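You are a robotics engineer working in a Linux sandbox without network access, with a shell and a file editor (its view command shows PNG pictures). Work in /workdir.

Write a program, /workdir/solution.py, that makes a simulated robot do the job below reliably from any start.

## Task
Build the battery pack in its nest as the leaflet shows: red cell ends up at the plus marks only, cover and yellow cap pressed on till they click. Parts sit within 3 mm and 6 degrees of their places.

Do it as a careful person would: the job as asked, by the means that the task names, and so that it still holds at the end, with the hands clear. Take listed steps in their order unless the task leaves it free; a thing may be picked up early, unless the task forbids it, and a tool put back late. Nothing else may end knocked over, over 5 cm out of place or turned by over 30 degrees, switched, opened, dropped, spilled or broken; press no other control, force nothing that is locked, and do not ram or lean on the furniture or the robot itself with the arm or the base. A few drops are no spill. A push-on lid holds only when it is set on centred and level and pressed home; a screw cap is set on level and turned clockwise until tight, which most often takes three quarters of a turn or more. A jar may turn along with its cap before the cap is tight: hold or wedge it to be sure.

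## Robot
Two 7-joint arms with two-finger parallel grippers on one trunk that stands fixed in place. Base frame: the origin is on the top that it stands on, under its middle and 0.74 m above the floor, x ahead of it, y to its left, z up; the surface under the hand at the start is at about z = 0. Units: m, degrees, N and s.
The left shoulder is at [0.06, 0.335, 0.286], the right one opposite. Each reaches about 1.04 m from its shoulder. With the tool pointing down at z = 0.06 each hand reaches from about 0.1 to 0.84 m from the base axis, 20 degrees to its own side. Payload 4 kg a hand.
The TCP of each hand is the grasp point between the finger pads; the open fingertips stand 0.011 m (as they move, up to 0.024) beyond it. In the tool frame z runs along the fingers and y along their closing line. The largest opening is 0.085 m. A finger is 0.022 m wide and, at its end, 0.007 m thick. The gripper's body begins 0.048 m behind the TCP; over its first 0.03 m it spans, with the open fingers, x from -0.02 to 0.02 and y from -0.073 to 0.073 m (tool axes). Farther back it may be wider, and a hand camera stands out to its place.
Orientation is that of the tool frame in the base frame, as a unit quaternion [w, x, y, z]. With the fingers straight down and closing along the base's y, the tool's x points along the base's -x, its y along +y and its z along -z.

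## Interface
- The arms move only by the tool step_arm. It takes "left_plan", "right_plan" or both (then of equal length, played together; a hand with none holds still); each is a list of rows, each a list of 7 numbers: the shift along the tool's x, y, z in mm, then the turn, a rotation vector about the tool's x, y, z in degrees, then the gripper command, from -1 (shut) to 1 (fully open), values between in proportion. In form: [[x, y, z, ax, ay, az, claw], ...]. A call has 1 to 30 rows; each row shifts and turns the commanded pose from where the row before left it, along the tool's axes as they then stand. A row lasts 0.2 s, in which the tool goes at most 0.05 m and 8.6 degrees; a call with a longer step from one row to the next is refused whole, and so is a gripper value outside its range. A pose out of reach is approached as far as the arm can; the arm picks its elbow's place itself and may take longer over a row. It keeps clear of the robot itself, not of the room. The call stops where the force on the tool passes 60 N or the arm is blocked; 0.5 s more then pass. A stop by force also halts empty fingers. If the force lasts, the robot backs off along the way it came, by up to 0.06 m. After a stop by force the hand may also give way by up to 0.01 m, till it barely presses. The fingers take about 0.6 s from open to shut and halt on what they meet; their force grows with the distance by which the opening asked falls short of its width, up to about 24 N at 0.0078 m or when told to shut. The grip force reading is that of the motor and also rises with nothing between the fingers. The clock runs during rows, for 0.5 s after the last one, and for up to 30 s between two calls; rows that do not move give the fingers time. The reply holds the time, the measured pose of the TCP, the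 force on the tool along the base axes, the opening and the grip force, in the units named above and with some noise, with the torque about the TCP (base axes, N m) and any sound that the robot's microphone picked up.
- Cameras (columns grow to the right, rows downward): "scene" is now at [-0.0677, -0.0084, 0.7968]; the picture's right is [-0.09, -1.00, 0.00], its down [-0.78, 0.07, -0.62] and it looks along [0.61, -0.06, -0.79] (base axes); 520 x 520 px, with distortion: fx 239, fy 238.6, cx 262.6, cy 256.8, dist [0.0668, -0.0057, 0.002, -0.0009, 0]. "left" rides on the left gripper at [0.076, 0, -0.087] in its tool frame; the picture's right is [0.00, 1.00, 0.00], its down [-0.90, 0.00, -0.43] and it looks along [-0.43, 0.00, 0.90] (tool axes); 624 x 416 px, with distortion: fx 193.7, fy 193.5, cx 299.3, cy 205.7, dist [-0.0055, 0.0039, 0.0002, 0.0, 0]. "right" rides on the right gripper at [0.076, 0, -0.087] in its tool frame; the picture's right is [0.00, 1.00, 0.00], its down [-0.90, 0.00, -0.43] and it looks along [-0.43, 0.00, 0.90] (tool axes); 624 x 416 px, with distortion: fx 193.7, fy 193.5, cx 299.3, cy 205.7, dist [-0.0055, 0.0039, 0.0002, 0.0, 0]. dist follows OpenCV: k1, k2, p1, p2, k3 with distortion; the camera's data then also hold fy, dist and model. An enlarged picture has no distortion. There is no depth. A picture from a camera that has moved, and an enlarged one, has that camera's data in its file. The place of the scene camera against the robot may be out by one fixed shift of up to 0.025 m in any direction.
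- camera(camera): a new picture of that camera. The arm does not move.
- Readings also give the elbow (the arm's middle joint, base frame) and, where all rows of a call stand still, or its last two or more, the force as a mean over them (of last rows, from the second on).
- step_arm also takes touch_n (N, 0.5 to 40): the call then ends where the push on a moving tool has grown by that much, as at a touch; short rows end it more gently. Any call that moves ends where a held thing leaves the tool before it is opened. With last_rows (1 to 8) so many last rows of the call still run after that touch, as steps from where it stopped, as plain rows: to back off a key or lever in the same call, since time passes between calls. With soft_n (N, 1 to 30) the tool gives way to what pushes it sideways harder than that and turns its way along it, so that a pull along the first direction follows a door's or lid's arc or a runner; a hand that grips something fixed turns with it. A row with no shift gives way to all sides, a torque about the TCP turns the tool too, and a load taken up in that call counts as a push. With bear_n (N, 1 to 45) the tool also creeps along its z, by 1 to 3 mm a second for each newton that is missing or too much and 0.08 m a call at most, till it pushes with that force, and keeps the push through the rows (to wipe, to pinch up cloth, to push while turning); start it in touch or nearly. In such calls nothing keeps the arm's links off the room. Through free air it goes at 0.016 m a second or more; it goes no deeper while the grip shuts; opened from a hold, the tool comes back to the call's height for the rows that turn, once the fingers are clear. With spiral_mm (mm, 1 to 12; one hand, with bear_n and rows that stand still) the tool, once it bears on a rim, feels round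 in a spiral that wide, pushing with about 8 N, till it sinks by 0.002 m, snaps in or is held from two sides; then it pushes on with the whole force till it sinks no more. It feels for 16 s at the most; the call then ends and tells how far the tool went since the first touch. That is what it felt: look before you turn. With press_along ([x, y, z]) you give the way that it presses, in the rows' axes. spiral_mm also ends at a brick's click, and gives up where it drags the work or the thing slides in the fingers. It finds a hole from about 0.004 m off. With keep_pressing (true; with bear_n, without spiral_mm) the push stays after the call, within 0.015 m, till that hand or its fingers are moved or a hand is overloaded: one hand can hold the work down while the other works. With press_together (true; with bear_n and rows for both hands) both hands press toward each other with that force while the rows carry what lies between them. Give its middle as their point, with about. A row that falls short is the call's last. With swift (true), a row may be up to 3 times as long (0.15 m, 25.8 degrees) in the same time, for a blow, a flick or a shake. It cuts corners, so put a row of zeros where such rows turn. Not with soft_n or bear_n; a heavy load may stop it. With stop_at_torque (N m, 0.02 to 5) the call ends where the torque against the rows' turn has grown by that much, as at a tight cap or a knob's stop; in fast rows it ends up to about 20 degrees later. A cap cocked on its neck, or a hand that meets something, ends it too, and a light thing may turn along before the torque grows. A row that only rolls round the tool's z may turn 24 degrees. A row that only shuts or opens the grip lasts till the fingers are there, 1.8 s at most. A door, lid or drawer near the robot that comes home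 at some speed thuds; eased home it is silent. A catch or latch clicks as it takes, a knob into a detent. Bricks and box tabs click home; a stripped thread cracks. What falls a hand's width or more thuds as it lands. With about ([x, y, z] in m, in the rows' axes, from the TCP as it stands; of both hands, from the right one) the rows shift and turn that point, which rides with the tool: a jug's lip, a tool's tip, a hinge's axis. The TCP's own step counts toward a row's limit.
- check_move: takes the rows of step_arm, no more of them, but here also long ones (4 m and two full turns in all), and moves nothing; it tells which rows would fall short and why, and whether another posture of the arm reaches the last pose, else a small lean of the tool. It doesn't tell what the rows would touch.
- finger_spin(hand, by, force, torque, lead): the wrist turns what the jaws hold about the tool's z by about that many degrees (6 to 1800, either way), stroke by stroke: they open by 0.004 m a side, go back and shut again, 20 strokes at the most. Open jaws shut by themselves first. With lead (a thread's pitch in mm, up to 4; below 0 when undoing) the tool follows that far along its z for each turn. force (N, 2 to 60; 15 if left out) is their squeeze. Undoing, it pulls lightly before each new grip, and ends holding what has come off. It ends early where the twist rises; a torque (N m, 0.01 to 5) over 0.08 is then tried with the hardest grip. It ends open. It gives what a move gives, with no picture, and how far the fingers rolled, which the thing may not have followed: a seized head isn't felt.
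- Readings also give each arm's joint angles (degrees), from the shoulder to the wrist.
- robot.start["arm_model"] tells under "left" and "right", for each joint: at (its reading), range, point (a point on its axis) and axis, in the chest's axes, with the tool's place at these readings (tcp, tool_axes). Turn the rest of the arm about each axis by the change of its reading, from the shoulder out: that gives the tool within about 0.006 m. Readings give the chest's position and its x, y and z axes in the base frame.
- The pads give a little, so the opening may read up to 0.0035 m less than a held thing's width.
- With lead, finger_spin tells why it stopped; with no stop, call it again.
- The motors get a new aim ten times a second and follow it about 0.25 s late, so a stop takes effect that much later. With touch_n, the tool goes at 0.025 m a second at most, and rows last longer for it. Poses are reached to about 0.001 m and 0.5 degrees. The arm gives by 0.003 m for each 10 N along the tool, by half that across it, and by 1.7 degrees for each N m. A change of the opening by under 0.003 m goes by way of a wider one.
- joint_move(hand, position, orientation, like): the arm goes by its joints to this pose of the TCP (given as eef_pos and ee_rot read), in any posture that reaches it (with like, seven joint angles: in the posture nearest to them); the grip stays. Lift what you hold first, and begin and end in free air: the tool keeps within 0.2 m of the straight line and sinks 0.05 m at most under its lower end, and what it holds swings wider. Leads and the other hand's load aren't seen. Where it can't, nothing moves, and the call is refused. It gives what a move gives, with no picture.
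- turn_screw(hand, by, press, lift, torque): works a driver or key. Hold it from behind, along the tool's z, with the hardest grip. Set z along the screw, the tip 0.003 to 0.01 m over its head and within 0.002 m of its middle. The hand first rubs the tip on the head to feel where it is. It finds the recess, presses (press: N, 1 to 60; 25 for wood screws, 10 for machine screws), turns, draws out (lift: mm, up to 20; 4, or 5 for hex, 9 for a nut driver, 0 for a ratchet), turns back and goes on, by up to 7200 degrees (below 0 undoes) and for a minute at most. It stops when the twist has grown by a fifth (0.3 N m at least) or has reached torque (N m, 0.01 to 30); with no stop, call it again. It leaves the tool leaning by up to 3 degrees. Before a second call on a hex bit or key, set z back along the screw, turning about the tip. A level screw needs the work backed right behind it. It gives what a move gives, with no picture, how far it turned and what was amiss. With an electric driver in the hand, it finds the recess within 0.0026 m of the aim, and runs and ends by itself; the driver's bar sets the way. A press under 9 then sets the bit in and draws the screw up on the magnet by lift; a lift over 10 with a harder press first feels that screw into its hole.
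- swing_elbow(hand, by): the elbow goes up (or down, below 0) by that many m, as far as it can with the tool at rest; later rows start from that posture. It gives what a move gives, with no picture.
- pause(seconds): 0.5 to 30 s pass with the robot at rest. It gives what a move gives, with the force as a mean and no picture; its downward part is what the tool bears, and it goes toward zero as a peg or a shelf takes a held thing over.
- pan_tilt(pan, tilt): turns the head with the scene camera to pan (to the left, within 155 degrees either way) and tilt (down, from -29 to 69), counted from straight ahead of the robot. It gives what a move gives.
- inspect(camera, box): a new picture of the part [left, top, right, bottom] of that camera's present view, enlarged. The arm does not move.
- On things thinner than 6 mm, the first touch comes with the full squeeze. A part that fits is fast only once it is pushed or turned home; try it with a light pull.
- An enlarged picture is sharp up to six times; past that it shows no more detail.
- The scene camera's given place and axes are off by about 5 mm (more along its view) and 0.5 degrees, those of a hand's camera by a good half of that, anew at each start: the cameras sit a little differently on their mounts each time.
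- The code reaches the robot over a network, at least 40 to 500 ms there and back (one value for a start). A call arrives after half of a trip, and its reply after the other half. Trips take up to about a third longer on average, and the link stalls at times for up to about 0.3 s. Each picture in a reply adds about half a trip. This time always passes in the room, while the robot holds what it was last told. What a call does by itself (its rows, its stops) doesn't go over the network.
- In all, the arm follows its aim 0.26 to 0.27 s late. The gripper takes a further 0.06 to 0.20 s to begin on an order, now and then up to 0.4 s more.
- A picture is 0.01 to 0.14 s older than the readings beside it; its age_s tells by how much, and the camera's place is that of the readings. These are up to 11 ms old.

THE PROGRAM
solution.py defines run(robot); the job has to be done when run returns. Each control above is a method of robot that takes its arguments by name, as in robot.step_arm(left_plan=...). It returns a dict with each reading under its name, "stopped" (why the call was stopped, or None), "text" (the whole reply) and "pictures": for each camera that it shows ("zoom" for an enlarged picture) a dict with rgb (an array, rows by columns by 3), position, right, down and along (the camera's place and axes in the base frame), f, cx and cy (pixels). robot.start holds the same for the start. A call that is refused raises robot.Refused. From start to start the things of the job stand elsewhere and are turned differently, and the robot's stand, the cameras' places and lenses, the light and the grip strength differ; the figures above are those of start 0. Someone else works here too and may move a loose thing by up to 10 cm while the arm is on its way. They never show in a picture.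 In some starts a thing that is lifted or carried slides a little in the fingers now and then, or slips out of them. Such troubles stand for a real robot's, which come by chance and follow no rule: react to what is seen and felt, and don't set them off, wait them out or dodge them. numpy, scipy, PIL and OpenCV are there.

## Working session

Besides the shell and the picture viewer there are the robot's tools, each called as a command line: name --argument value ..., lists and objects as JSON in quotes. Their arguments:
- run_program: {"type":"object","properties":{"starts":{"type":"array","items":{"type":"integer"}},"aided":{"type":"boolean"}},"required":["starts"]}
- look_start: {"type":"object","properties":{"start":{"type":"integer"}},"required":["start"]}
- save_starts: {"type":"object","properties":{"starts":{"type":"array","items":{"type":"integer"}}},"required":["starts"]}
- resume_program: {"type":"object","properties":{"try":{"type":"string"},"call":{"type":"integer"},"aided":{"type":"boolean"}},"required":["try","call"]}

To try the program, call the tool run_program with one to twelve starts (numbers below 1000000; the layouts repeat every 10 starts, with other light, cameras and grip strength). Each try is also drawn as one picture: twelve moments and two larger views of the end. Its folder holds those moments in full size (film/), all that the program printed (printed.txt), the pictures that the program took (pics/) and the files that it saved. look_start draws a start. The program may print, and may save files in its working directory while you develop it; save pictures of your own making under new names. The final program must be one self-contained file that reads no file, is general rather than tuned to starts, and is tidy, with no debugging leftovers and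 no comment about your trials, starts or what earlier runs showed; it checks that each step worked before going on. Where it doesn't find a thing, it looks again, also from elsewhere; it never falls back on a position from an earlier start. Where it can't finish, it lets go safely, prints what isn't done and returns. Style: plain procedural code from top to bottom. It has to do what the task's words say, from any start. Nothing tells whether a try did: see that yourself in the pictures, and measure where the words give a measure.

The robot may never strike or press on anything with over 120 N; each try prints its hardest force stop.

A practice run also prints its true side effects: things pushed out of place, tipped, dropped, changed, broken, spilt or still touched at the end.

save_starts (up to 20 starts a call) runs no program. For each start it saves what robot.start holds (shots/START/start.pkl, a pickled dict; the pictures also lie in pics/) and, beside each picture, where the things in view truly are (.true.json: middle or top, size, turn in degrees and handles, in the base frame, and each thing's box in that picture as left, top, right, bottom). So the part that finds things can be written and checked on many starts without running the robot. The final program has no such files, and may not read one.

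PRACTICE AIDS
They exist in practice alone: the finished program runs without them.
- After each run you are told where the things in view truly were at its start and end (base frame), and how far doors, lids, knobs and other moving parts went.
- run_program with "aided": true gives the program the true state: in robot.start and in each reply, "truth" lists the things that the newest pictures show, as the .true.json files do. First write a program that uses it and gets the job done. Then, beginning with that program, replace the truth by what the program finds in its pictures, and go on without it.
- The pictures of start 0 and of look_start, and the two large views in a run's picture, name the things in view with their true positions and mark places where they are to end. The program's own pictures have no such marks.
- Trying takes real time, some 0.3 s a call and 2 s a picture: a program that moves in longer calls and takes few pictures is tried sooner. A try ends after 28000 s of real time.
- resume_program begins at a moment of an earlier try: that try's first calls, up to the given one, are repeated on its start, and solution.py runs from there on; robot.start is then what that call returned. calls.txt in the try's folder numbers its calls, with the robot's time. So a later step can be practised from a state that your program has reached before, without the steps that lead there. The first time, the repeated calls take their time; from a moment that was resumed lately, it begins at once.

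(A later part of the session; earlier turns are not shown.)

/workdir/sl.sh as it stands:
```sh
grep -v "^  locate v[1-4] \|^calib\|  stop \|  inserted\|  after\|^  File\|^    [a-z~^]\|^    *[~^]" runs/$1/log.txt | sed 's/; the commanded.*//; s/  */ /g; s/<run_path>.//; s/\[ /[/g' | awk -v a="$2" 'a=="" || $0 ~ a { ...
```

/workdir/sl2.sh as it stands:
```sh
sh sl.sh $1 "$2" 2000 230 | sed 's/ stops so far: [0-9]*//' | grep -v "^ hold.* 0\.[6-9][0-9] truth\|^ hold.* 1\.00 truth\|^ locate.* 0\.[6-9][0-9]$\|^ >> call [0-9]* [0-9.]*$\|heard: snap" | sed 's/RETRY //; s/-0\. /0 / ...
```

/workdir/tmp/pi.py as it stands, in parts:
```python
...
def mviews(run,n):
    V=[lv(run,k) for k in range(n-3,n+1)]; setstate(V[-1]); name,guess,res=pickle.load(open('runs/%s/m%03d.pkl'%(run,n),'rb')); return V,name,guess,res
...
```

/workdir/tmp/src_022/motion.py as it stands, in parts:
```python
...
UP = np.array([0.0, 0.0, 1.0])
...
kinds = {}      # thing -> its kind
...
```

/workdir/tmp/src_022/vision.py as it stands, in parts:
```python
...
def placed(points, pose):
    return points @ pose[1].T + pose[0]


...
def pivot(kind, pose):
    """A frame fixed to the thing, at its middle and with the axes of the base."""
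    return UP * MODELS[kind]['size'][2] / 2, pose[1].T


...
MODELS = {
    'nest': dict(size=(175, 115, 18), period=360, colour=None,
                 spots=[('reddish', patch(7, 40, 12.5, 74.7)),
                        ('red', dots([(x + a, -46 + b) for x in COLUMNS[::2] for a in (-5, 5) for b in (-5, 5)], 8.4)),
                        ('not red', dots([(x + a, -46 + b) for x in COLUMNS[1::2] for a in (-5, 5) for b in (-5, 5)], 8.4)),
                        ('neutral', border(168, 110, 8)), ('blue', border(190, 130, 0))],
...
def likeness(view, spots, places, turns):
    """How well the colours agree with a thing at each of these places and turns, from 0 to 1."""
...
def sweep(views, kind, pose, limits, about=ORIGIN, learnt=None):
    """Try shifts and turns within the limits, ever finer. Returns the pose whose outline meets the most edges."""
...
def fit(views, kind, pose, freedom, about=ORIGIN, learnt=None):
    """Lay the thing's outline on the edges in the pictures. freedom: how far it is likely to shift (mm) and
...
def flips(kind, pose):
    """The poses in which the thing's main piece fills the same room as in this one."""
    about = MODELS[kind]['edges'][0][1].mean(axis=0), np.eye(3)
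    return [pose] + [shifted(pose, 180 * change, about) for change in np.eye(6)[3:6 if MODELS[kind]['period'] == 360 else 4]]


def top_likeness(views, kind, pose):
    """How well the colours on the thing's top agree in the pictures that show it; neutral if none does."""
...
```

run_program --starts '[50,51,52,53,54,55,56,47,58,59]' --aided true

```text
start 50: the program ran to its end; ended at 1148 s after 473 calls; force stops 0; side effects: none; picture: runs/022_start50/film.png
truly, at the start (base frame, m): pack shell middle [0.387, -0.227, 0.012], turned 84.0 degrees; pack cell middle [0.462, -0.216, 0.039], turned 90.0 degrees; pack cell middle [0.462, -0.3, 0.039], turned 90.0 degrees; pack cell middle [0.462, -0.258, 0.039], turned 90.0 degrees; pack cell middle [0.462, -0.342, 0.039], turned 90.0 degrees; pack cell middle [0.462, -0.384, 0.039], turned 90.0 degrees; pack cell middle [0.508, -0.258, 0.039], turned 90.0 degrees; pack cell middle [0.508, -0.216, 0.039], turned 90.0 degrees; pack cell middle [0.508, -0.3, 0.039], turned 90.0 degrees; pack cell middle [0.508, -0.342, 0.039], turned 90.0 degrees; pack cell middle [0.508, -0.384, 0.039], turned 90.0 degrees; cell frame middle [0.355, -0.433, 0.008], turned 55.0 degrees; narrow bus plate middle [0.524, 0.086, 0.012], turned 86.0 degrees; wide bus plate middle [0.528, 0.138, 0.012], turned 86.0 degrees; wide bus plate middle [0.532, 0.198, 0.012], turned 86.0 degrees; protection board middle [0.4, 0.163, 0.011], turned 76.0 degrees
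truly, at the end (base frame, m): pack shell middle [0.425, -0.05, 0.02], turned 90.0 degrees; pack cell middle [0.412, -0.093, 0.043], turned 90.0 degrees; pack cell middle [0.412, -0.05, 0.044], turned 89.0 degrees; pack cell middle [0.437, -0.072, 0.044], turned 91.0 degrees; pack cell middle [0.462, -0.342, 0.039], turned 90.0 degrees; pack cell middle [0.412, -0.007, 0.044], turned 90.0 degrees; pack cell middle [0.437, -0.092, 0.043], turned 90.0 degrees; pack cell middle [0.412, -0.071, 0.044], turned 91.0 degrees; pack cell middle [0.552, -0.039, 0.009], turned -135.0 degrees; pack cell middle [0.437, -0.05, 0.044], turned 89.0 degrees; pack cell middle [0.438, -0.007, 0.044], turned 89.0 degrees; cell frame middle [0.355, -0.433, 0.008], turned 55.0 degrees; narrow bus plate middle [0.524, 0.086, 0.012], turned 86.0 degrees; wide bus plate middle [0.528, 0.138, 0.012], turned 86.0 degrees; wide bus plate middle [0.532, 0.198, 0.012], turned 86.0 degrees; protection board middle [0.4, 0.163, 0.011], turned 76.0 degrees
cell 8: the cell 8 has left the fingers
Not finished: the cell 8 could not be set in

start 51: the program ran to its end; ended at 1087 s after 497 calls; force stops 0; side effects: none; picture: runs/022_start51/film.png
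truly, at the start (base frame, m): pack shell middle [0.389, -0.217, 0.012], turned 107.0 degrees; pack cell middle [0.462, -0.216, 0.039], turned 90.0 degrees; pack cell middle [0.462, -0.3, 0.039], turned 90.0 degrees; pack cell middle [0.462, -0.258, 0.039], turned 90.0 degrees; pack cell middle [0.462, -0.342, 0.039], turned 90.0 degrees; pack cell middle [0.462, -0.384, 0.039], turned 90.0 degrees; pack cell middle [0.508, -0.258, 0.039], turned 90.0 degrees; pack cell middle [0.508, -0.216, 0.039], turned 90.0 degrees; pack cell middle [0.508, -0.3, 0.039], turned 90.0 degrees; pack cell middle [0.508, -0.342, 0.039], turned 90.0 degrees; pack cell middle [0.508, -0.384, 0.039], turned 90.0 degrees; cell frame middle [0.284, -0.275, 0.008], turned 93.0 degrees; narrow bus plate middle [0.562, 0.078, 0.012], turned 91.0 degrees; wide bus plate middle [0.561, 0.13, 0.012], turned 91.0 degrees; wide bus plate middle [0.56, 0.191, 0.012], turned 91.0 degrees; protection board middle [0.404, 0.148, 0.011], turned 65.0 degrees
truly, at the end (base frame, m): pack shell middle [0.425, -0.05, 0.02], turned 90.0 degrees; pack cell middle [0.413, -0.093, 0.044], turned -88.0 degrees; pack cell middle [0.462, -0.3, 0.039], turned 102.0 degrees; pack cell middle [0.412, -0.05, 0.044], turned 147.0 degrees; pack cell middle [0.462, -0.342, 0.039], turned 90.0 degrees; pack cell middle [0.412, -0.006, 0.044], turned 90.0 degrees; pack cell middle [0.438, -0.093, 0.044], turned 90.0 degrees; pack cell middle [0.413, -0.072, 0.044], turned 89.0 degrees; pack cell middle [0.508, -0.3, 0.039], turned 90.0 degrees; pack cell middle [0.438, -0.05, 0.044], turned 91.0 degrees; pack cell middle [0.437, -0.007, 0.044], turned 90.0 degrees; cell frame middle [0.276, -0.274, 0.008], turned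 82.0 degrees; narrow bus plate middle [0.562, 0.078, 0.012], turned 91.0 degrees; wide bus plate middle [0.561, 0.13, 0.012], turned 91.0 degrees; wide bus plate middle [0.56, 0.191, 0.012], turned 91.0 degrees; protection board middle [0.404, 0.148, 0.011], turned 65.0 degrees
cell 1: the cell 1 has left the fingers
cell 7: the cell 7 has left the fingers
cell 3: stopped in row 8 (right hand): the held thing left the tool; the commanded pose is now the measured one
cell 3: the cell 3 could not be lifted
cell 3: the cell 3 could not be lifted
cell 2: the left hand fell short of its goal
cell 2: the left hand fell short of its goal
cell 2: the left hand fell short of its goal
cell 2: the left hand fell short of its goal
cell 2: the left hand fell short of its goal
cell 2: the left hand fell short of its goal
cell 2: the left hand fell short of its goal
cell 2: the left hand fell short of its goal
cell 2: the left hand fell short of its goal
cell 2: the fingers met something beside the cell 2
Not finished: the cell 2 could not be set in

start 52: the program ran to its end; ended at 44 s after 16 calls; force stops 0; side effects: none; picture: runs/022_start52/film.png
truly, at the start (base frame, m): pack shell middle [0.382, -0.235, 0.012], turned 107.0 degrees; pack cell middle [0.462, -0.216, 0.039], turned 90.0 degrees; pack cell middle [0.462, -0.3, 0.039], turned 90.0 degrees; pack cell middle [0.462, -0.258, 0.039], turned 90.0 degrees; pack cell middle [0.462, -0.342, 0.039], turned 90.0 degrees; pack cell middle [0.462, -0.384, 0.039], turned 90.0 degrees; pack cell middle [0.508, -0.258, 0.039], turned 90.0 degrees; pack cell middle [0.508, -0.216, 0.039], turned 90.0 degrees; pack cell middle [0.508, -0.3, 0.039], turned 90.0 degrees; pack cell middle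 [0.508, -0.342, 0.039], turned 90.0 degrees; pack cell middle [0.508, -0.384, 0.039], turned 90.0 degrees; cell frame middle [0.336, -0.385, 0.008], turned 101.0 degrees; narrow bus plate middle [0.472, 0.159, 0.012], turned 72.0 degrees; wide bus plate middle [0.489, 0.208, 0.012], turned 72.0 degrees; wide bus plate middle [0.508, 0.266, 0.012], turned 72.0 degrees; protection board middle [0.362, 0.177, 0.011], turned 90.0 degrees
truly, at the end (base frame, m): pack shell middle [0.382, -0.235, 0.012], turned 107.0 degrees; pack cell middle [0.462, -0.216, 0.039], turned 90.0 degrees; pack cell middle [0.462, -0.3, 0.039], turned 90.0 degrees; pack cell middle [0.462, -0.258, 0.039], turned 90.0 degrees; pack cell middle [0.462, -0.342, 0.039], turned 90.0 degrees; pack cell middle [0.462, -0.384, 0.039], turned 90.0 degrees; pack cell middle [0.508, -0.258, 0.039], turned 90.0 degrees; pack cell middle [0.508, -0.216, 0.039], turned 90.0 degrees; pack cell middle [0.508, -0.3, 0.039], turned 90.0 degrees; pack cell middle [0.508, -0.342, 0.039], turned 90.0 degrees; pack cell middle [0.508, -0.384, 0.039], turned 90.0 degrees; cell frame middle [0.336, -0.385, 0.008], turned 101.0 degrees; narrow bus plate middle [0.472, 0.159, 0.012], turned 72.0 degrees; wide bus plate middle [0.489, 0.208, 0.012], turned 72.0 degrees; wide bus plate middle [0.508, 0.266, 0.012], turned 72.0 degrees; protection board middle [0.362, 0.177, 0.011], turned 90.0 degrees
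Not finished: the left hand fell short of its goal

start 53: the program ran to its end; ended at 1143 s after 491 calls; force stops 0; side effects: none; picture: runs/022_start53/film.png
truly, at the start (base frame, m): pack shell middle [0.35, -0.228, 0.012], turned 101.0 degrees; pack cell middle [0.462, -0.216, 0.039], turned 90.0 degrees; pack cell middle [0.462, -0.3, 0.039], turned 90.0 degrees; pack cell middle [0.462, -0.258, 0.039], turned 90.0 degrees; pack cell middle [0.462, -0.342, 0.039], turned 90.0 degrees; pack cell middle [0.462, -0.384, 0.039], turned 90.0 degrees; pack cell middle [0.508, -0.258, 0.039], turned 90.0 degrees; pack cell middle [0.508, -0.216, 0.039], turned 90.0 degrees; pack cell middle [0.508, -0.3, 0.039], turned 90.0 degrees; pack cell middle [0.508, -0.342, 0.039], turned 90.0 degrees; pack cell middle [0.508, -0.384, 0.039], turned 90.0 degrees; cell frame middle [0.327, -0.415, 0.008], turned 122.0 degrees; narrow bus plate middle [0.56, 0.082, 0.012], turned 98.0 degrees; wide bus plate middle [0.552, 0.133, 0.012], turned 98.0 degrees; wide bus plate middle [0.543, 0.193, 0.012], turned 98.0 degrees; protection board middle [0.37, 0.169, 0.011], turned 79.0 degrees
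truly, at the end (base frame, m): pack shell middle [0.426, -0.05, 0.02], turned 90.0 degrees; pack cell middle [0.413, -0.093, 0.043], turned 90.0 degrees; pack cell middle [0.413, -0.05, 0.043], turned 90.0 degrees; pack cell middle [0.438, -0.071, 0.043], turned 89.0 degrees; pack cell middle [0.438, -0.029, 0.043], turned 90.0 degrees; pack cell middle [0.413, -0.007, 0.043], turned 90.0 degrees; pack cell middle [0.438, -0.093, 0.043], turned 99.0 degrees; pack cell middle [0.413, -0.072, 0.043], turned 90.0 degrees; pack cell middle [0.413, -0.029, 0.043], turned 90.0 degrees; pack cell middle [0.438, -0.05, 0.043], turned 90.0 degrees; pack cell middle [0.438, -0.007, 0.043], turned 90.0 degrees; cell frame middle [0.426, -0.05, 0.074], turned 90.0 degrees; narrow bus plate middle [0.426, -0.105, 0.075], turned 90.0 degrees; wide bus plate middle [0.552, 0.133, 0.012], turned 98.0 degrees; wide bus plate middle [0.543, 0.193, 0.012], turned 98.0 degrees; protection board middle [0.37, 0.169, 0.011], turned 79.0 degrees
narrow plate: the narrow plate has left the fingers
narrow plate: the narrow plate does not sit right
narrow plate: the fingers did not close on the narrow plate
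narrow plate: the fingers did not close on the narrow plate
narrow plate: the fingers did not close on the narrow plate
narrow plate: the fingers did not close on the narrow plate
narrow plate: the narrow plate does not stay in view
narrow plate: the fingers did not close on the narrow plate
narrow plate: the fingers did not close on the narrow plate
narrow plate: the fingers did not close on the narrow plate
Not finished: the narrow plate could not be set in

start 54: the program ran to its end; ended at 779 s after 395 calls; force stops 0; side effects: none; picture: runs/022_start54/film.png
truly, at the start (base frame, m): pack shell middle [0.386, -0.237, 0.012], turned 83.0 degrees; pack cell middle [0.462, -0.216, 0.039], turned 90.0 degrees; pack cell middle [0.462, -0.3, 0.039], turned 90.0 degrees; pack cell middle [0.462, -0.258, 0.039], turned 90.0 degrees; pack cell middle [0.462, -0.342, 0.039], turned 90.0 degrees; pack cell middle [0.462, -0.384, 0.039], turned 90.0 degrees; pack cell middle [0.508, -0.258, 0.039], turned 90.0 degrees; pack cell middle [0.508, -0.216, 0.039], turned 90.0 degrees; pack cell middle [0.508, -0.3, 0.039], turned 90.0 degrees; pack cell middle [0.508, -0.342, 0.039], turned 90.0 degrees; pack cell middle [0.508, -0.384, 0.039], turned 90.0 degrees; cell frame middle [0.252, -0.367, 0.008], turned 93.0 degrees; narrow bus plate middle [0.55, 0.006, 0.012], turned 91.0 degrees; wide bus plate middle [0.549, 0.058, 0.012], turned 91.0 degrees; wide bus plate middle [0.549, 0.119, 0.012], turned 91.0 degrees; protection board middle [0.408, 0.138, 0.011], turned 86.0 degrees
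truly, at the end (base frame, m): pack shell middle [0.425, -0.049, 0.02], turned 90.0 degrees; pack cell middle [0.412, -0.093, 0.043], turned 91.0 degrees; pack cell middle [0.413, -0.05, 0.043], turned 90.0 degrees; pack cell middle [0.438, -0.071, 0.043], turned 90.0 degrees; pack cell middle [0.438, -0.028, 0.043], turned 90.0 degrees; pack cell middle [0.438, -0.092, 0.043], turned 90.0 degrees; pack cell middle [0.412, -0.071, 0.043], turned 90.0 degrees; pack cell middle [0.413, -0.028, 0.043], turned 90.0 degrees; pack cell middle [0.438, -0.049, 0.043], turned 90.0 degrees; cell frame middle [0.425, -0.049, 0.074], turned 90.0 degrees; narrow bus plate middle [0.426, -0.092, 0.085], turned 90.0 degrees; wide bus plate middle [0.425, -0.06, 0.085], turned 90.0 degrees; wide bus plate middle [0.425, -0.017, 0.085], turned 90.0 degrees; protection board middle [0.426, -0.05, 0.092], turned 90.0 degrees; latch spring middle [0.425, -0.006, 0.089], turned 0.0 degrees; release key middle [0.425, -0.006, 0.096], turned 89.0 degrees
shell: the shell has left the fingers
cell 10: the cell 10 has left the fingers

start 55: the program ran to its end; ended at 679 s after 370 calls; force stops 0; side effects: none; picture: runs/022_start55/film.png
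truly, at the start (base frame, m): pack shell middle [0.375, -0.123, 0.012], turned 98.0 degrees; pack cell middle [0.462, -0.116, 0.039], turned 90.0 degrees; pack cell middle [0.462, -0.2, 0.039], turned 90.0 degrees; pack cell middle [0.462, -0.158, 0.039], turned 90.0 degrees; pack cell middle [0.462, -0.242, 0.039], turned 90.0 degrees; pack cell middle [0.462, -0.284, 0.039], turned 90.0 degrees; pack cell middle [0.508, -0.158, 0.039], turned 90.0 degrees; pack cell middle [0.508, -0.116, 0.039], turned 90.0 degrees; pack cell middle [0.508, -0.2, 0.039], turned 90.0 degrees; pack cell middle [0.508, -0.242, 0.039], turned 90.0 degrees; pack cell middle [0.508, -0.284, 0.039], turned 90.0 degrees; cell frame middle [0.326, -0.31, 0.008], turned 77.0 degrees; narrow bus plate middle [0.558, 0.243, 0.012], turned 97.0 degrees; wide bus plate middle [0.552, 0.295, 0.012], turned 97.0 degrees; wide bus plate middle [0.544, 0.355, 0.012], turned 97.0 degrees; protection board middle [0.367, 0.228, 0.011], turned 77.0 degrees
truly, at the end (base frame, m): pack shell middle [0.425, 0.051, 0.02], turned 90.0 degrees; pack cell middle [0.413, 0.008, 0.043], turned 45.0 degrees; pack cell middle [0.438, 0.008, 0.043], turned 90.0 degrees; pack cell middle [0.413, 0.029, 0.043], turned 45.0 degrees; cell frame middle [0.425, 0.051, 0.074], turned 90.0 degrees; narrow bus plate middle [0.425, 0.007, 0.085], turned 90.0 degrees; wide bus plate middle [0.425, 0.04, 0.085], turned 90.0 degrees; wide bus plate middle [0.425, 0.083, 0.085], turned 90.0 degrees; protection board middle [0.426, 0.05, 0.092], turned 90.0 degrees; latch spring middle [0.426, 0.094, 0.089], turned 22.0 degrees; release key middle [0.426, 0.094, 0.096], turned -90.0 degrees; pack cover middle [0.425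, 0.051, 0.067], turned 90.0 degrees; terminal cap middle [0.425, 0.025, 0.105], turned 91.0 degrees; leaflet middle [0.205, -0.023, 0.133], turned 92.0 degrees; link tray middle [0.546, 0.342, 0.006], turned 97.0 degrees
spring: the spring has left the fingers

start 56: the program ran to its end; ended at 2199 s after 1098 calls; force stops 0; side effects: none; picture: runs/022_start56/film.png
truly, at the start (base frame, m): pack shell middle [0.38, -0.096, 0.012], turned 90.0 degrees; pack cell middle [0.462, -0.116, 0.039], turned 90.0 degrees; pack cell middle [0.462, -0.2, 0.039], turned 90.0 degrees; pack cell middle [0.462, -0.158, 0.039], turned 90.0 degrees; pack cell middle [0.462, -0.242, 0.039], turned 90.0 degrees; pack cell middle [0.462, -0.284, 0.039], turned 90.0 degrees; pack cell middle [0.508, -0.158, 0.039], turned 90.0 degrees; pack cell middle [0.508, -0.116, 0.039], turned 90.0 degrees; pack cell middle [0.508, -0.2, 0.039], turned 90.0 degrees; pack cell middle [0.508, -0.242, 0.039], turned 90.0 degrees; pack cell middle [0.508, -0.284, 0.039], turned 90.0 degrees; cell frame middle [0.367, -0.31, 0.008], turned 90.0 degrees; narrow bus plate middle [0.483, 0.256, 0.012], turned 78.0 degrees; wide bus plate middle [0.494, 0.307, 0.012], turned 78.0 degrees; wide bus plate middle [0.506, 0.367, 0.012], turned 78.0 degrees; protection board middle [0.365, 0.255, 0.011], turned 93.0 degrees
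truly, at the end (base frame, m): pack shell middle [0.426, 0.051, 0.02], turned 90.0 degrees; pack cell middle [0.413, 0.007, 0.043], turned 45.0 degrees; pack cell middle [0.413, 0.051, 0.043], turned 90.0 degrees; pack cell middle [0.438, 0.029, 0.043], turned 45.0 degrees; pack cell middle [0.438, 0.072, 0.043], turned 90.0 degrees; pack cell middle [0.413, 0.094, 0.043], turned 90.0 degrees; pack cell middle [0.438, 0.007, 0.043], turned 88.0 degrees; pack cell middle [0.413, 0.029, 0.043], turned 44.0 degrees; pack cell middle [0.413, 0.072, 0.043], turned 89.0 degrees; pack cell middle [0.438, 0.051, 0.043], turned 99.0 degrees; pack cell middle [0.438, 0.093, 0.043], turned 141.0 degrees; cell frame middle [0.426, 0.051, 0.074], turned 90.0 degrees; narrow bus plate middle [0.426, 0.008, 0.085], turned 90.0 degrees; wide bus plate middle [0.426, 0.04, 0.085], turned 90.0 degrees; wide bus plate middle [0.426, 0.082, 0.085], turned 90.0 degrees; protection board middle [0.426, 0.05, 0.092], turned 90.0 degrees
shell: the shell has left the fingers
shell: the shell does not sit right
shell: the shell does not go in
cell 10: the cell 10 has left the fingers
spring: the spring has left the fingers
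spring: the fingers did not close on the spring
button: the button does not go in
button: the button does not go in
button: the button does not go in
button: the button does not go in

start 47: the program ran to its end; ended at 1464 s after 569 calls; force stops 0; side effects: none; picture: runs/022_start47/film.png
truly, at the start (base frame, m): pack shell middle [0.348, -0.064, 0.012], turned 114.0 degrees; pack cell middle [0.462, -0.116, 0.039], turned 90.0 degrees; pack cell middle [0.462, -0.2, 0.039], turned 90.0 degrees; pack cell middle [0.462, -0.158, 0.039], turned 90.0 degrees; pack cell middle [0.462, -0.242, 0.039], turned 90.0 degrees; pack cell middle [0.462, -0.284, 0.039], turned 90.0 degrees; pack cell middle [0.508, -0.158, 0.039], turned 90.0 degrees; pack cell middle [0.508, -0.116, 0.039], turned 90.0 degrees; pack cell middle [0.508, -0.2, 0.039], turned 90.0 degrees; pack cell middle [0.508, -0.242, 0.039], turned 90.0 degrees; pack cell middle [0.508, -0.284, 0.039], turned 90.0 degrees; cell frame middle [0.289, -0.313, 0.008], turned 79.0 degrees; narrow bus plate middle [0.461, 0.246, 0.012], turned 87.0 degrees; wide bus plate middle [0.463, 0.298, 0.012], turned 87.0 degrees; wide bus plate middle [0.466, 0.359, 0.012], turned 87.0 degrees; protection board middle [0.328, 0.158, 0.011], turned 97.0 degrees
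truly, at the end (base frame, m): pack shell middle [0.425, 0.05, 0.02], turned 90.0 degrees; pack cell middle [0.413, 0.007, 0.044], turned 45.0 degrees; pack cell middle [0.413, 0.05, 0.044], turned 90.0 degrees; pack cell middle [0.584, 0.081, 0.009], turned -48.0 degrees; pack cell middle [0.462, -0.242, 0.039], turned 90.0 degrees; pack cell middle [0.412, 0.093, 0.044], turned 90.0 degrees; pack cell middle [0.438, 0.007, 0.044], turned 90.0 degrees; pack cell middle [0.413, 0.028, 0.044], turned 45.0 degrees; pack cell middle [0.508, -0.2, 0.039], turned 90.0 degrees; pack cell middle [0.438, 0.051, 0.044], turned 90.0 degrees; pack cell middle [0.438, 0.094, 0.044], turned 90.0 degrees; cell frame middle [0.289, -0.313, 0.008], turned 79.0 degrees; narrow bus plate middle [0.461, 0.246, 0.012], turned 87.0 degrees; wide bus plate middle [0.463, 0.298, 0.012], turned 87.0 degrees; wide bus plate middle [0.466, 0.359, 0.012], turned 87.0 degrees; protection board middle [0.328, 0.158, 0.011], turned 97.0 degrees
shell: the shell could not be lifted
shell: stopped in row 7 (right hand): the held thing left the tool; the commanded pose is now the measured one
cell 2: the cell 2 could not be lifted
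cell 2: the fingers did not close on the cell 2
cell 2: the cell 2 has left the fingers
cell 2: stopped in row 27 (left hand): the held thing left the tool; the commanded pose is now the measured one
Not finished: the cell 2 could not be set in

start 58: the program ran to its end; ended at 1565 s after 670 calls; force stops 0; side effects: none; picture: runs/022_start58/film.png
truly, at the start (base frame, m): pack shell middle [0.384, -0.244, 0.012], turned 74.0 degrees; pack cell middle [0.462, -0.216, 0.039], turned 90.0 degrees; pack cell middle [0.462, -0.3, 0.039], turned 90.0 degrees; pack cell middle [0.462, -0.258, 0.039], turned 90.0 degrees; pack cell middle [0.462, -0.342, 0.039], turned 90.0 degrees; pack cell middle [0.462, -0.384, 0.039], turned 90.0 degrees; pack cell middle [0.508, -0.258, 0.039], turned 90.0 degrees; pack cell middle [0.508, -0.216, 0.039], turned 90.0 degrees; pack cell middle [0.508, -0.3, 0.039], turned 90.0 degrees; pack cell middle [0.508, -0.342, 0.039], turned 90.0 degrees; pack cell middle [0.508, -0.384, 0.039], turned 90.0 degrees; cell frame middle [0.275, -0.351, 0.008], turned 72.0 degrees; narrow bus plate middle [0.562, 0.07, 0.012], turned 113.0 degrees; wide bus plate middle [0.542, 0.118, 0.012], turned 113.0 degrees; wide bus plate middle [0.518, 0.174, 0.012], turned 113.0 degrees; protection board middle [0.365, 0.099, 0.011], turned 83.0 degrees
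truly, at the end (base frame, m): pack shell middle [0.425, -0.05, 0.02], turned 90.0 degrees; pack cell middle [0.413, -0.092, 0.043], turned 90.0 degrees; pack cell middle [0.413, -0.05, 0.043], turned -107.0 degrees; pack cell middle [0.413, -0.007, 0.043], turned 111.0 degrees; pack cell middle [0.438, -0.028, 0.043], turned 79.0 degrees; pack cell middle [0.438, -0.071, 0.043], turned 81.0 degrees; pack cell middle [0.437, -0.093, 0.043], turned 90.0 degrees; pack cell middle [0.412, -0.071, 0.043], turned 90.0 degrees; pack cell middle [0.412, -0.028, 0.043], turned 100.0 degrees; pack cell middle [0.437, -0.05, 0.043], turned 90.0 degrees; pack cell middle [0.437, -0.006, 0.043], turned 90.0 degrees; cell frame middle [0.425, -0.05, 0.074], turned 90.0 degrees; narrow bus plate middle [0.426, -0.093, 0.085], turned 90.0 degrees; wide bus plate middle [0.496, -0.013, 0.007], turned -32.0 degrees; wide bus plate middle [0.518, 0.174, 0.012], turned 113.0 degrees; protection board middle [0.365, 0.099, 0.011], turned 83.0 degrees
cell 3: the cell 3 has left the fingers
cell 5: the cell 5 could not be lifted
cell 5: the cell 5 could not be lifted
wide plate: the wide plate has left the fingers
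wide plate: the fingers did not close on the wide plate
wide plate: the fingers did not close on the wide plate
wide plate: the fingers did not close on the wide plate
wide plate: the fingers did not close on the wide plate
wide plate: the fingers did not close on the wide plate
wide plate: the fingers did not close on the wide plate
wide plate: the fingers did not close on the wide plate
wide plate: the fingers did not close on the wide plate
wide plate: the fingers did not close on the wide plate
Not finished: the wide plate could not be set in

start 59: the program ran to its end; ended at 797 s after 418 calls; force stops 0; side effects: none; picture: runs/022_start59/film.png
truly, at the start (base frame, m): pack shell middle [0.328, -0.332, 0.012], turned 105.0 degrees; pack cell middle [0.462, -0.316, 0.039], turned 90.0 degrees; pack cell middle [0.462, -0.4, 0.039], turned 90.0 degrees; pack cell middle [0.462, -0.358, 0.039], turned 90.0 degrees; pack cell middle [0.462, -0.442, 0.039], turned 90.0 degrees; pack cell middle [0.462, -0.484, 0.039], turned 90.0 degrees; pack cell middle [0.508, -0.358, 0.039], turned 90.0 degrees; pack cell middle [0.508, -0.316, 0.039], turned 90.0 degrees; pack cell middle [0.508, -0.4, 0.039], turned 90.0 degrees; pack cell middle [0.508, -0.442, 0.039], turned 90.0 degrees; pack cell middle [0.508, -0.484, 0.039], turned 90.0 degrees; cell frame middle [0.336, -0.5, 0.008], turned 59.0 degrees; narrow bus plate middle [0.504, -0.004, 0.012], turned 85.0 degrees; wide bus plate middle [0.508, 0.048, 0.012], turned 85.0 degrees; wide bus plate middle [0.513, 0.108, 0.012], turned 85.0 degrees; protection board middle [0.374, 0.059, 0.011], turned 76.0 degrees
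truly, at the end (base frame, m): pack shell middle [0.426, -0.15, 0.02], turned -90.0 degrees; pack cell middle [0.413, -0.193, 0.043], turned 90.0 degrees; pack cell middle [0.413, -0.15, 0.043], turned 90.0 degrees; pack cell middle [0.438, -0.171, 0.043], turned 90.0 degrees; pack cell middle [0.438, -0.128, 0.043], turned 90.0 degrees; pack cell middle [0.413, -0.106, 0.043], turned 90.0 degrees; pack cell middle [0.438, -0.193, 0.043], turned 90.0 degrees; pack cell middle [0.413, -0.171, 0.043], turned 91.0 degrees; pack cell middle [0.413, -0.128, 0.043], turned 91.0 degrees; pack cell middle [0.438, -0.15, 0.043], turned 90.0 degrees; pack cell middle [0.438, -0.107, 0.043], turned 98.0 degrees; cell frame middle [0.426, -0.15, 0.074], turned 90.0 degrees; narrow bus plate middle [0.426, -0.193, 0.085], turned 89.0 degrees; wide bus plate middle [0.426, -0.161, 0.085], turned 90.0 degrees; wide bus plate middle [0.426, -0.117, 0.085], turned 90.0 degrees; protection board middle [0.426, -0.149, 0.092], turned 90.0 degrees
frame: the frame could not be lifted
frame: stopped in row 8 (right hand): the held thing left the tool; the commanded pose is now the measured one
cap: stopped in row 9 (right hand): the held thing left the tool; the commanded pose is now the measured one
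```

```bash
cd /workdir; cp -r src tmp/src_022; sh sl2.sh 022_start52 "" 10; echo; sh sl2.sh 022_start50 "^cell 8" 50 | cut -c1-210
```

```text
MODE build
END 16 44.1 real 70

cell 8 call 167 t 337.4
 picked right psi 180 grip [0 0 76.4] held [0.6 0 77.4] w 18.5 f 29.9 lean 0
 INJECT drop cell 8 f 0.18 row 1 14
 Trouble: the cell 8 has left the fingers call 174
 locate v43 minus cell [504 -300.9 6 ][0 0 0] 0.03
 hunt v44 minus cell [498.2 -279.2 43.4][-83.4 75.7 -165.5] 0.50
 measure v48 cell 8 [498.2 -279.2 43.4][-83.4 75.7 -165.5] -> [497.9 -278.4 33.5][0 -90 96.9] tilt 90 share 0.86 truth pack cell [0.2 -0.4 -0.5] tilt 90 yaw 8.0
 picked right psi 187 grip [10.8 0 32.5] held [0.3 -32.5 10 ] w 64.8 f 30.0 lean 90
 set_down [552 -51.5 9 ][90 -90 0] got [0.6 0.3 2.5]
 measure v58 cell 8 [555.5 -51.3 10.9][-179.5 -89.2 -90.4] -> [555.7 -116.9 9.2][0 -89.8 -90 ] tilt 90 share 0.89 truth pack cell [0.3 0.4 -0.3] tilt 90 yaw -180.0
 picked left psi 90 grip [19.3 0 59 ] held [34.5 0 50.8] w 17.8 f 29.3 lean 55
 set_down [552 -40 0][0 0 45] got [0.1 -0.1 -0.1]
 go_home left [11 71 -22 20 -32 112 -74]
 locate v61 minus cell [550.9 -40.9 0 ][0 0 0] 0.16
 hunt v62 minus cell [433.5 -1.2 25.8][15.4 21 14.1] 0.24
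 hunt v66 minus cell [552.5 -40.2 5.7][11 14.1 146 ] 0.37
 measure v70 cell 8 [552.5 -40.2 5.7][11 14.1 146 ] -> [551 -41.1 65.7][-180 -0.1 144.7] tilt 180 share 1.00 truth pack cell [0.1 0 -0.2] tilt 0 yaw -106.0
 picked right psi 150 grip [-18 0 2.8] held [-14 0 11.2] w 18.2 f 30.3 lean 135
 hold v72 [-1.5 0 1.9] [0.2 2.8 -0.2] 0.93 SLID truth-est [-0.3 0 0.5] tilt 89
 set_down [575 -63 9][-135 90 0] got [0.1 0.4 -1.5]
 go_home right [-4 72 -78 34 27 106 95]
 go_home left [16 23 -23 102 9 22 3]
 measure v77 cell 8 [575.3 -62.1 10 ][168.3 89.2 -56.4] -> [528.7 -16 9 ][180 -90 -44.9] tilt 90 share 0.89 truth pack cell [0.3 -0.1 0 ] tilt 90 yaw 45.0
 picked right psi 135 grip [22.7 0.9 59 ] held [-34.7 -0.9 53 ] w 17.8 f 30.0 lean 55
 set_down [552 -40 0][0 0 -90] got [0.4 0.7 1.3]
 go_home right [-35 59 -73 91 4 43 74]
 locate v81 minus cell [553 -38.9 0 ][0 0 0] 0.15
 hunt v82 minus cell [453 -10 66.2][154 10.4 -93.7] 0.25
 hunt v86 minus cell [553.3 -37 3.5][2 -0.6 54 ] 0.36
 measure v90 cell 8 [553.3 -37 3.5][2 -0.6 54 ] -> [553.2 -38.7 65.4][180 -0.1 134.6] tilt 180 share 1.00 truth pack cell [-0.1 -0.3 0.1] tilt 0 yaw -156.0
 picked right psi 141 grip [-19.3 0 6 ] held [-16.8 0 11.7] w 18.0 f 29.8 lean 125
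 hold v92 [1.6 0.1 -2.7] [0 -2.7 0 ] 0.91 SLID truth-est [0 0.1 -1.9] tilt 91
 set_down [575 -63 9][-135 90 0] got [-0.4 0.8 3.1]
 go_home right [-1 62 -53 39 9 101 102]
 go_home left [14 24 -25 101 10 22 3]
 measure v97 cell 8 [575.2 -61.5 9.8][-172.1 89.2 -37 ] -> [528.9 -15.1 9.6][0 -90 134.9] tilt 90 share 0.93 truth pack cell [0.1 -0.8 -0.7] tilt 90 yaw 45.0
 picked right psi 135 grip [20.8 0.3 59 ] held [-36.6 -0.3 50.7] w 18.5 f 30.3 lean 55
 hold v100 [1.3 -0.6 -0.2] [0.5 0.7 0.8] 0.69 SLID truth-est [-0.5 1.1 -2.5] tilt 1
 set_down [552 -40 0][0 0 -90] got [0.1 1.3 2.4]
 go_home right [-34 59 -73 92 5 42 73]
 locate v101 minus cell [552.3 -38 0 ][0 0 0] 0.16
 hunt v102 minus cell [457.6 -11.7 79.1][-154.8 6.5 51.9] 0.23
 hunt v106 minus cell [554.2 -35.3 7.5][-2.2 0.7 156.7] 0.35
 measure v110 cell 8 [554.2 -35.3 7.5][-2.2 0.7 156.7] -> [552.1 -38.1 65.9][180 -0.1 121.6] tilt 180 share 0.99 truth pack cell [-0.1 0.1 -0.4] tilt 0 yaw 154.0
 go_home right [-12 60 -57 56 2 85 94]
 picked right psi 132 grip [-19.3 0 6 ] held [-16.2 0 11.2] w 18.5 f 29.7 lean 125
 hold v113 [1.2 0 -2 ] [0.3 -2.6 -0.4] 0.84 SLID truth-est [0.3 0.3 -1 ] tilt 90
 set_down [575 -63 9][-135 90 0] got [0.5 -1.1 2.8]
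 go_home right [-2 63 -54 40 9 100 101]
 go_home left [16 23 -23 102 8 22 4]
```

```bash
cd /workdir && python -c "
exec(open('tmp/pi.py').read())
vm('022_start50',[45,46,47,48,55,56,57,58],4,0.62)
for n in (48,58,77):
  V,name,g,r=mviews('022_start50',n); k=kinds[name]
  for p in flips(k,r[0]):
    a=pivot(k,p); q,s=fit(V,k,sweep(V,k,p,[3]*6,a),[3]*6,a)
    top=placed(UP*65,q)
    print(n,'%.2f %.2f'%(s,top_likeness(V,k,q)),np.array([(v['eye'] - top) @ q[1][:, 2] / np.linalg.norm(v['eye'] - top) for v in V]),np.array([likeness(v,MODELS[k]['spots'][:2],q[0][None],q[1][None])[0] for v in V]))
"
```

```text
48 0.86 0.87 [ 0.13  0.14 -0.39 -0.45] [0.87 0.97 0.   0.  ]
48 0.86 0.73 [-0.43 -0.43  0.09  0.16] [0.   0.   0.43 0.97]
58 0.89 0.20 [-0.46 -0.24  0.2   0.01] [0.   0.01 0.21 0.05]
58 0.91 0.02 [ 0.21 -0.04 -0.46 -0.29] [0.   0.01 0.   0.  ]
77 0.89 0.27 [ 0.07  0.17 -0.3  -0.44] [0.55 0.17 0.   0.01]
77 0.90 0.02 [-0.34 -0.42  0.02  0.19] [0.   0.   0.06 0.  ]
```

View /workdir/tmp/m.png

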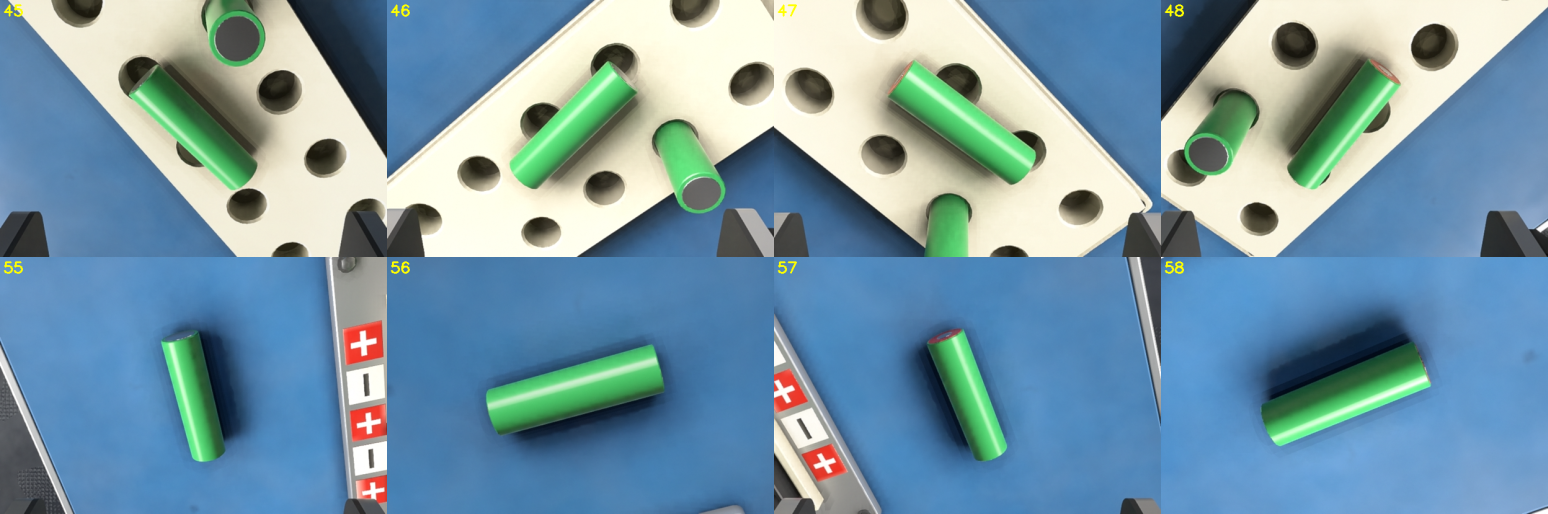

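```bash
cd /workdir && cat runs/022_start52/calls.txt | tr '\n' ';'; echo; sh sl2.sh 022_start51 "^cell 1 call" 90 | grep -v "^ picked" | cut -c1-200
```

```text
1 8.8 s joint_move;2 16.8 s joint_move;3 18.7 s step_arm;4 20.2 s step_arm;5 20.3 s inspect;6 23.3 s step_arm;7 23.5 s inspect;8 26.7 s step_arm;9 26.9 s inspect;10 29.9 s step_arm;11 30.1 s inspect;12 36.5 s step_arm;13 36.7 s inspect;14 40.5 s step_arm;15 42.9 s step_arm;16 44.1 s step_arm;
cell 1 call 47 t 98.8
 INJECT drop cell 1 f 0.73 row 3 8
 Trouble: the cell 1 has left the fingers call 54
 locate v19 plus cell none 0.00
 hunt v20 plus cell [372.2 -309.9 17.1][96.5 -3.4 -105.6] 0.89
 measure v24 cell 1 [372.2 -309.9 17.1][96.5 -3.4 -105.6] -> [372.5 -313.3 9.9][0 -89.9 -18.5] tilt 90 share 0.89 truth pack cell [-0.7 0 -0.9] tilt 90 yaw 72.0
 set_down [529 -61 9][135 -90 0] got [0.5 0.1 1.6]
 go_home right [-2 61 -29 37 -15 107 -65]
 measure v31 cell 1 [530.9 -61.6 9.8][174.4 -89.8 -39.4] -> [530 -60.7 10.3][180 -89.7 -45.2] tilt 90 share 0.93 truth pack cell [0.1 -0.3 -1.1] tilt 90 yaw -135.0
 hold v34 [1.6 -0.1 -1.2] [-0.5 0.3 -0.7] 0.87 SLID truth-est [1.2 0.7 -2.5] tilt 1
 set_down [552 -40 0][0 0 -135] got [0.5 -0.1 3.2]
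 go_home right [-18 24 -50 116 25 5 -2]
 locate v35 plus cell [552.4 -40.3 0 ][0 0 0] 1.00
 measure v39 cell 1 [552.4 -40.3 0 ][0 0 0] -> [552.5 -40.6 0 ][0 0 8.9] tilt 0 share 0.96 truth pack cell [0.5 -0.4 0.5] tilt 0 yaw -43.0
cell 7 call 131 t 292.4
 INJECT drop cell 7 f 0.47 row 4 12
 Trouble: the cell 7 has left the fingers call 138
 locate v44 plus cell none 0.00
 hunt v45 plus cell [467 -337.3 41.8][-1.1 -7 -102.3] 0.26
 hunt v49 plus cell [492.4 -215.7 2.1][1.8 -12.2 80.2] 0.26
 measure v53 cell 7 [492.4 -215.7 2.1][1.8 -12.2 80.2] -> [493.3 -227.5 24 ][0 0 81.8] tilt 0 share 0.84 truth pack cell [-0.3 -0.5 0.5] tilt 0 yaw 90.0
cell 3 call 174 t 375.3
 >> call 181 387.6 stopped in row 8 (right hand): the held thing left the tool
 Trouble: stopped in row 8 (right hand): the held thing left the tool
 measure v62 cell 3 [461.5 -299.9 6 ][0 0 0] -> [461.5 -300.1 4 ][0 0 1.3] tilt 0 share 0.38 truth pack cell [-0.5 0.1 2.5] tilt 0 yaw 104.0
 hunt v63 plus cell [438.1 -73 0.7][-2.4 8.1 -101.7] 0.24
 hunt v67 plus cell [467.1 -318.2 76.6][163.4 -7.5 172.4] 0.31
 measure v71 cell 3 [467.1 -318.2 76.6][163.4 -7.5 172.4] -> [461.8 -300 4 ][0 0 -151.1] tilt 0 share 0.42 truth pack cell [-0.8 0 2.5] tilt 0 yaw 104.0
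 hunt v67 plus cell [461.4 -257.5 78.4][178.5 -0.3 -101.6] 0.20
 hunt v77 plus cell [508.3 -215.9 10.7][0.8 -0.9 -1.7] 0.19
 measure v81 cell 3 [508.3 -215.9 10.7][0.8 -0.9 -1.7] -> [460.7 -257.7 87.5][180 -1.4 -7.2] tilt 179 share 0.72 truth pack cell [0.5 -0.2 -16.1] tilt 180 yaw 90.0
 go_home right [-27 51 -86 86 51 90 87]
 >> call 252 537.6 stopped in row 5 (right hand): the held thing left the tool
 Trouble: the cell 3 could not be lifted call 252
 go_home right [32 61 27 53 3 117 33]
 hunt v89 plus cell [331.8 -365.1 9.1][-48.3 65.8 57.6] 0.84
 measure v93 cell 3 [331.8 -365.1 9.1][-48.3 65.8 57.6] -> [333.7 -367.2 9.6][0 -89.8 -62.7] tilt 90 share 0.93 truth pack cell [0.3 0.3 -0.7] tilt 90 yaw 27.0
 Trouble: the cell 3 could not be lifted call 276
 measure v100 cell 3 [344.1 -364 9.4][35.3 -88.1 -98.9] -> [343.6 -363.2 9.5][0 -89.9 -63.8] tilt 90 share 0.89 truth pack cell [-0.2 0 -0.6] tilt 90 yaw -154.0
 set_down [552 -51.5 9 ][90 -90 0] got [0.4 -0.7 1.6]
 measure v108 cell 3 [552.5 -52.9 10.8][178.4 -89.3 -88.8] -> [552.6 -52.6 9.3][-180 -90 -90.4] tilt 90 share 0.91 truth pack cell [-0.4 -0.9 -0.3] tilt 90 yaw 0.0
 set_down [552 -40 0][0 0 -45] got [0.1 0.4 0 ]
 go_home right [4 66 -16 32 -33 112 -65]
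 locate v111 plus cell [550.3 -38.1 0 ][0 0 0] 1.00
 measure v115 cell 3 [550.3 -38.1 0 ][0 0 0] -> [550.6 -38.1 0 ][0 0 5] tilt 0 share 1.00 truth pack cell [-0.6 0.1 0.5] tilt 0 yaw -168.0
cell 9 call 350 t 757.8
cell 5 call 363 t 783.5
cell 10 call 376 t 810.3
cell 6 call 392 t 841.2
cell 2 call 405 t 863.6
 locate v131 minus cell none 0.00
 hunt v132 minus cell [463.5 -294.1 65.3][-174.9 -8 -117.7] 0.29
 hunt v136 minus cell [461.9 -298.4 16.9][5.7 -17.7 85.9] 0.34
 measure v140 cell 2 [461.9 -298.4 16.9][5.7 -17.7 85.9] -> [461.8 -299.6 71.8][180 -0.1 -44 ] tilt 180 share 0.69 truth pack cell [0.2 -0.4 -0.3] tilt 0 yaw 102.0
 Trouble: the left hand fell short of its goal call 429 [445 -276 122] [54 48 -13 77 38 30 -45]
 Trouble: the left hand fell short of its goal call 432 [401 -606 300] [-55 20 -23 85 8 77 32]
 measure v145 cell 2 [461.8 -299.4 71.9][-179.9 -0.2 -50.4] -> [461.8 -299.6 71.6][180 -0.2 -60.8] tilt 180 share 0.68 truth pack cell [0.2 -0.3 -0.1] tilt 0 yaw 102.0
 go_home right [-37 42 -19 83 -29 92 -47]
 Trouble: the left hand fell short of its goal call 462 [449 -270 119] [56 72 -8 16 8 92 2]
 Trouble: the left hand fell short of its goal call 464 [402 -606 303] [-38 18 2 85 0 77 40]
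 Trouble: the left hand fell short of its goal call 466 [402 -606 303] [-38 18 2 85 0 77 40]
 Trouble: the left hand fell short of its goal call 468 [402 -606 303] [-38 18 2 85 0 77 40]
 Trouble: the left hand fell short of its goal call 470 [402 -606 303] [-38 18 2 85 0 77 40]
 Trouble: the left hand fell short of its goal call 472 [402 -606 303] [-38 18 2 85 0 77 40]
 Trouble: the left hand fell short of its goal call 474 [402 -606 303] [-38 18 2 85 0 77 40]
 go_home left [49 36 -10 87 6 13 0]
 measure v156 cell 2 [461.7 -300.1 70.3][179.9 -1.2 -53.9] -> [461.8 -299.7 71.6][-180 -0.2 -10 ] tilt 180 share 0.68 truth pack cell [0.1 -0.2 -0.1] tilt 0 yaw 102.0
 Trouble: the fingers met something beside the cell 2 call 494
END 497 1087.2 real 1888
```

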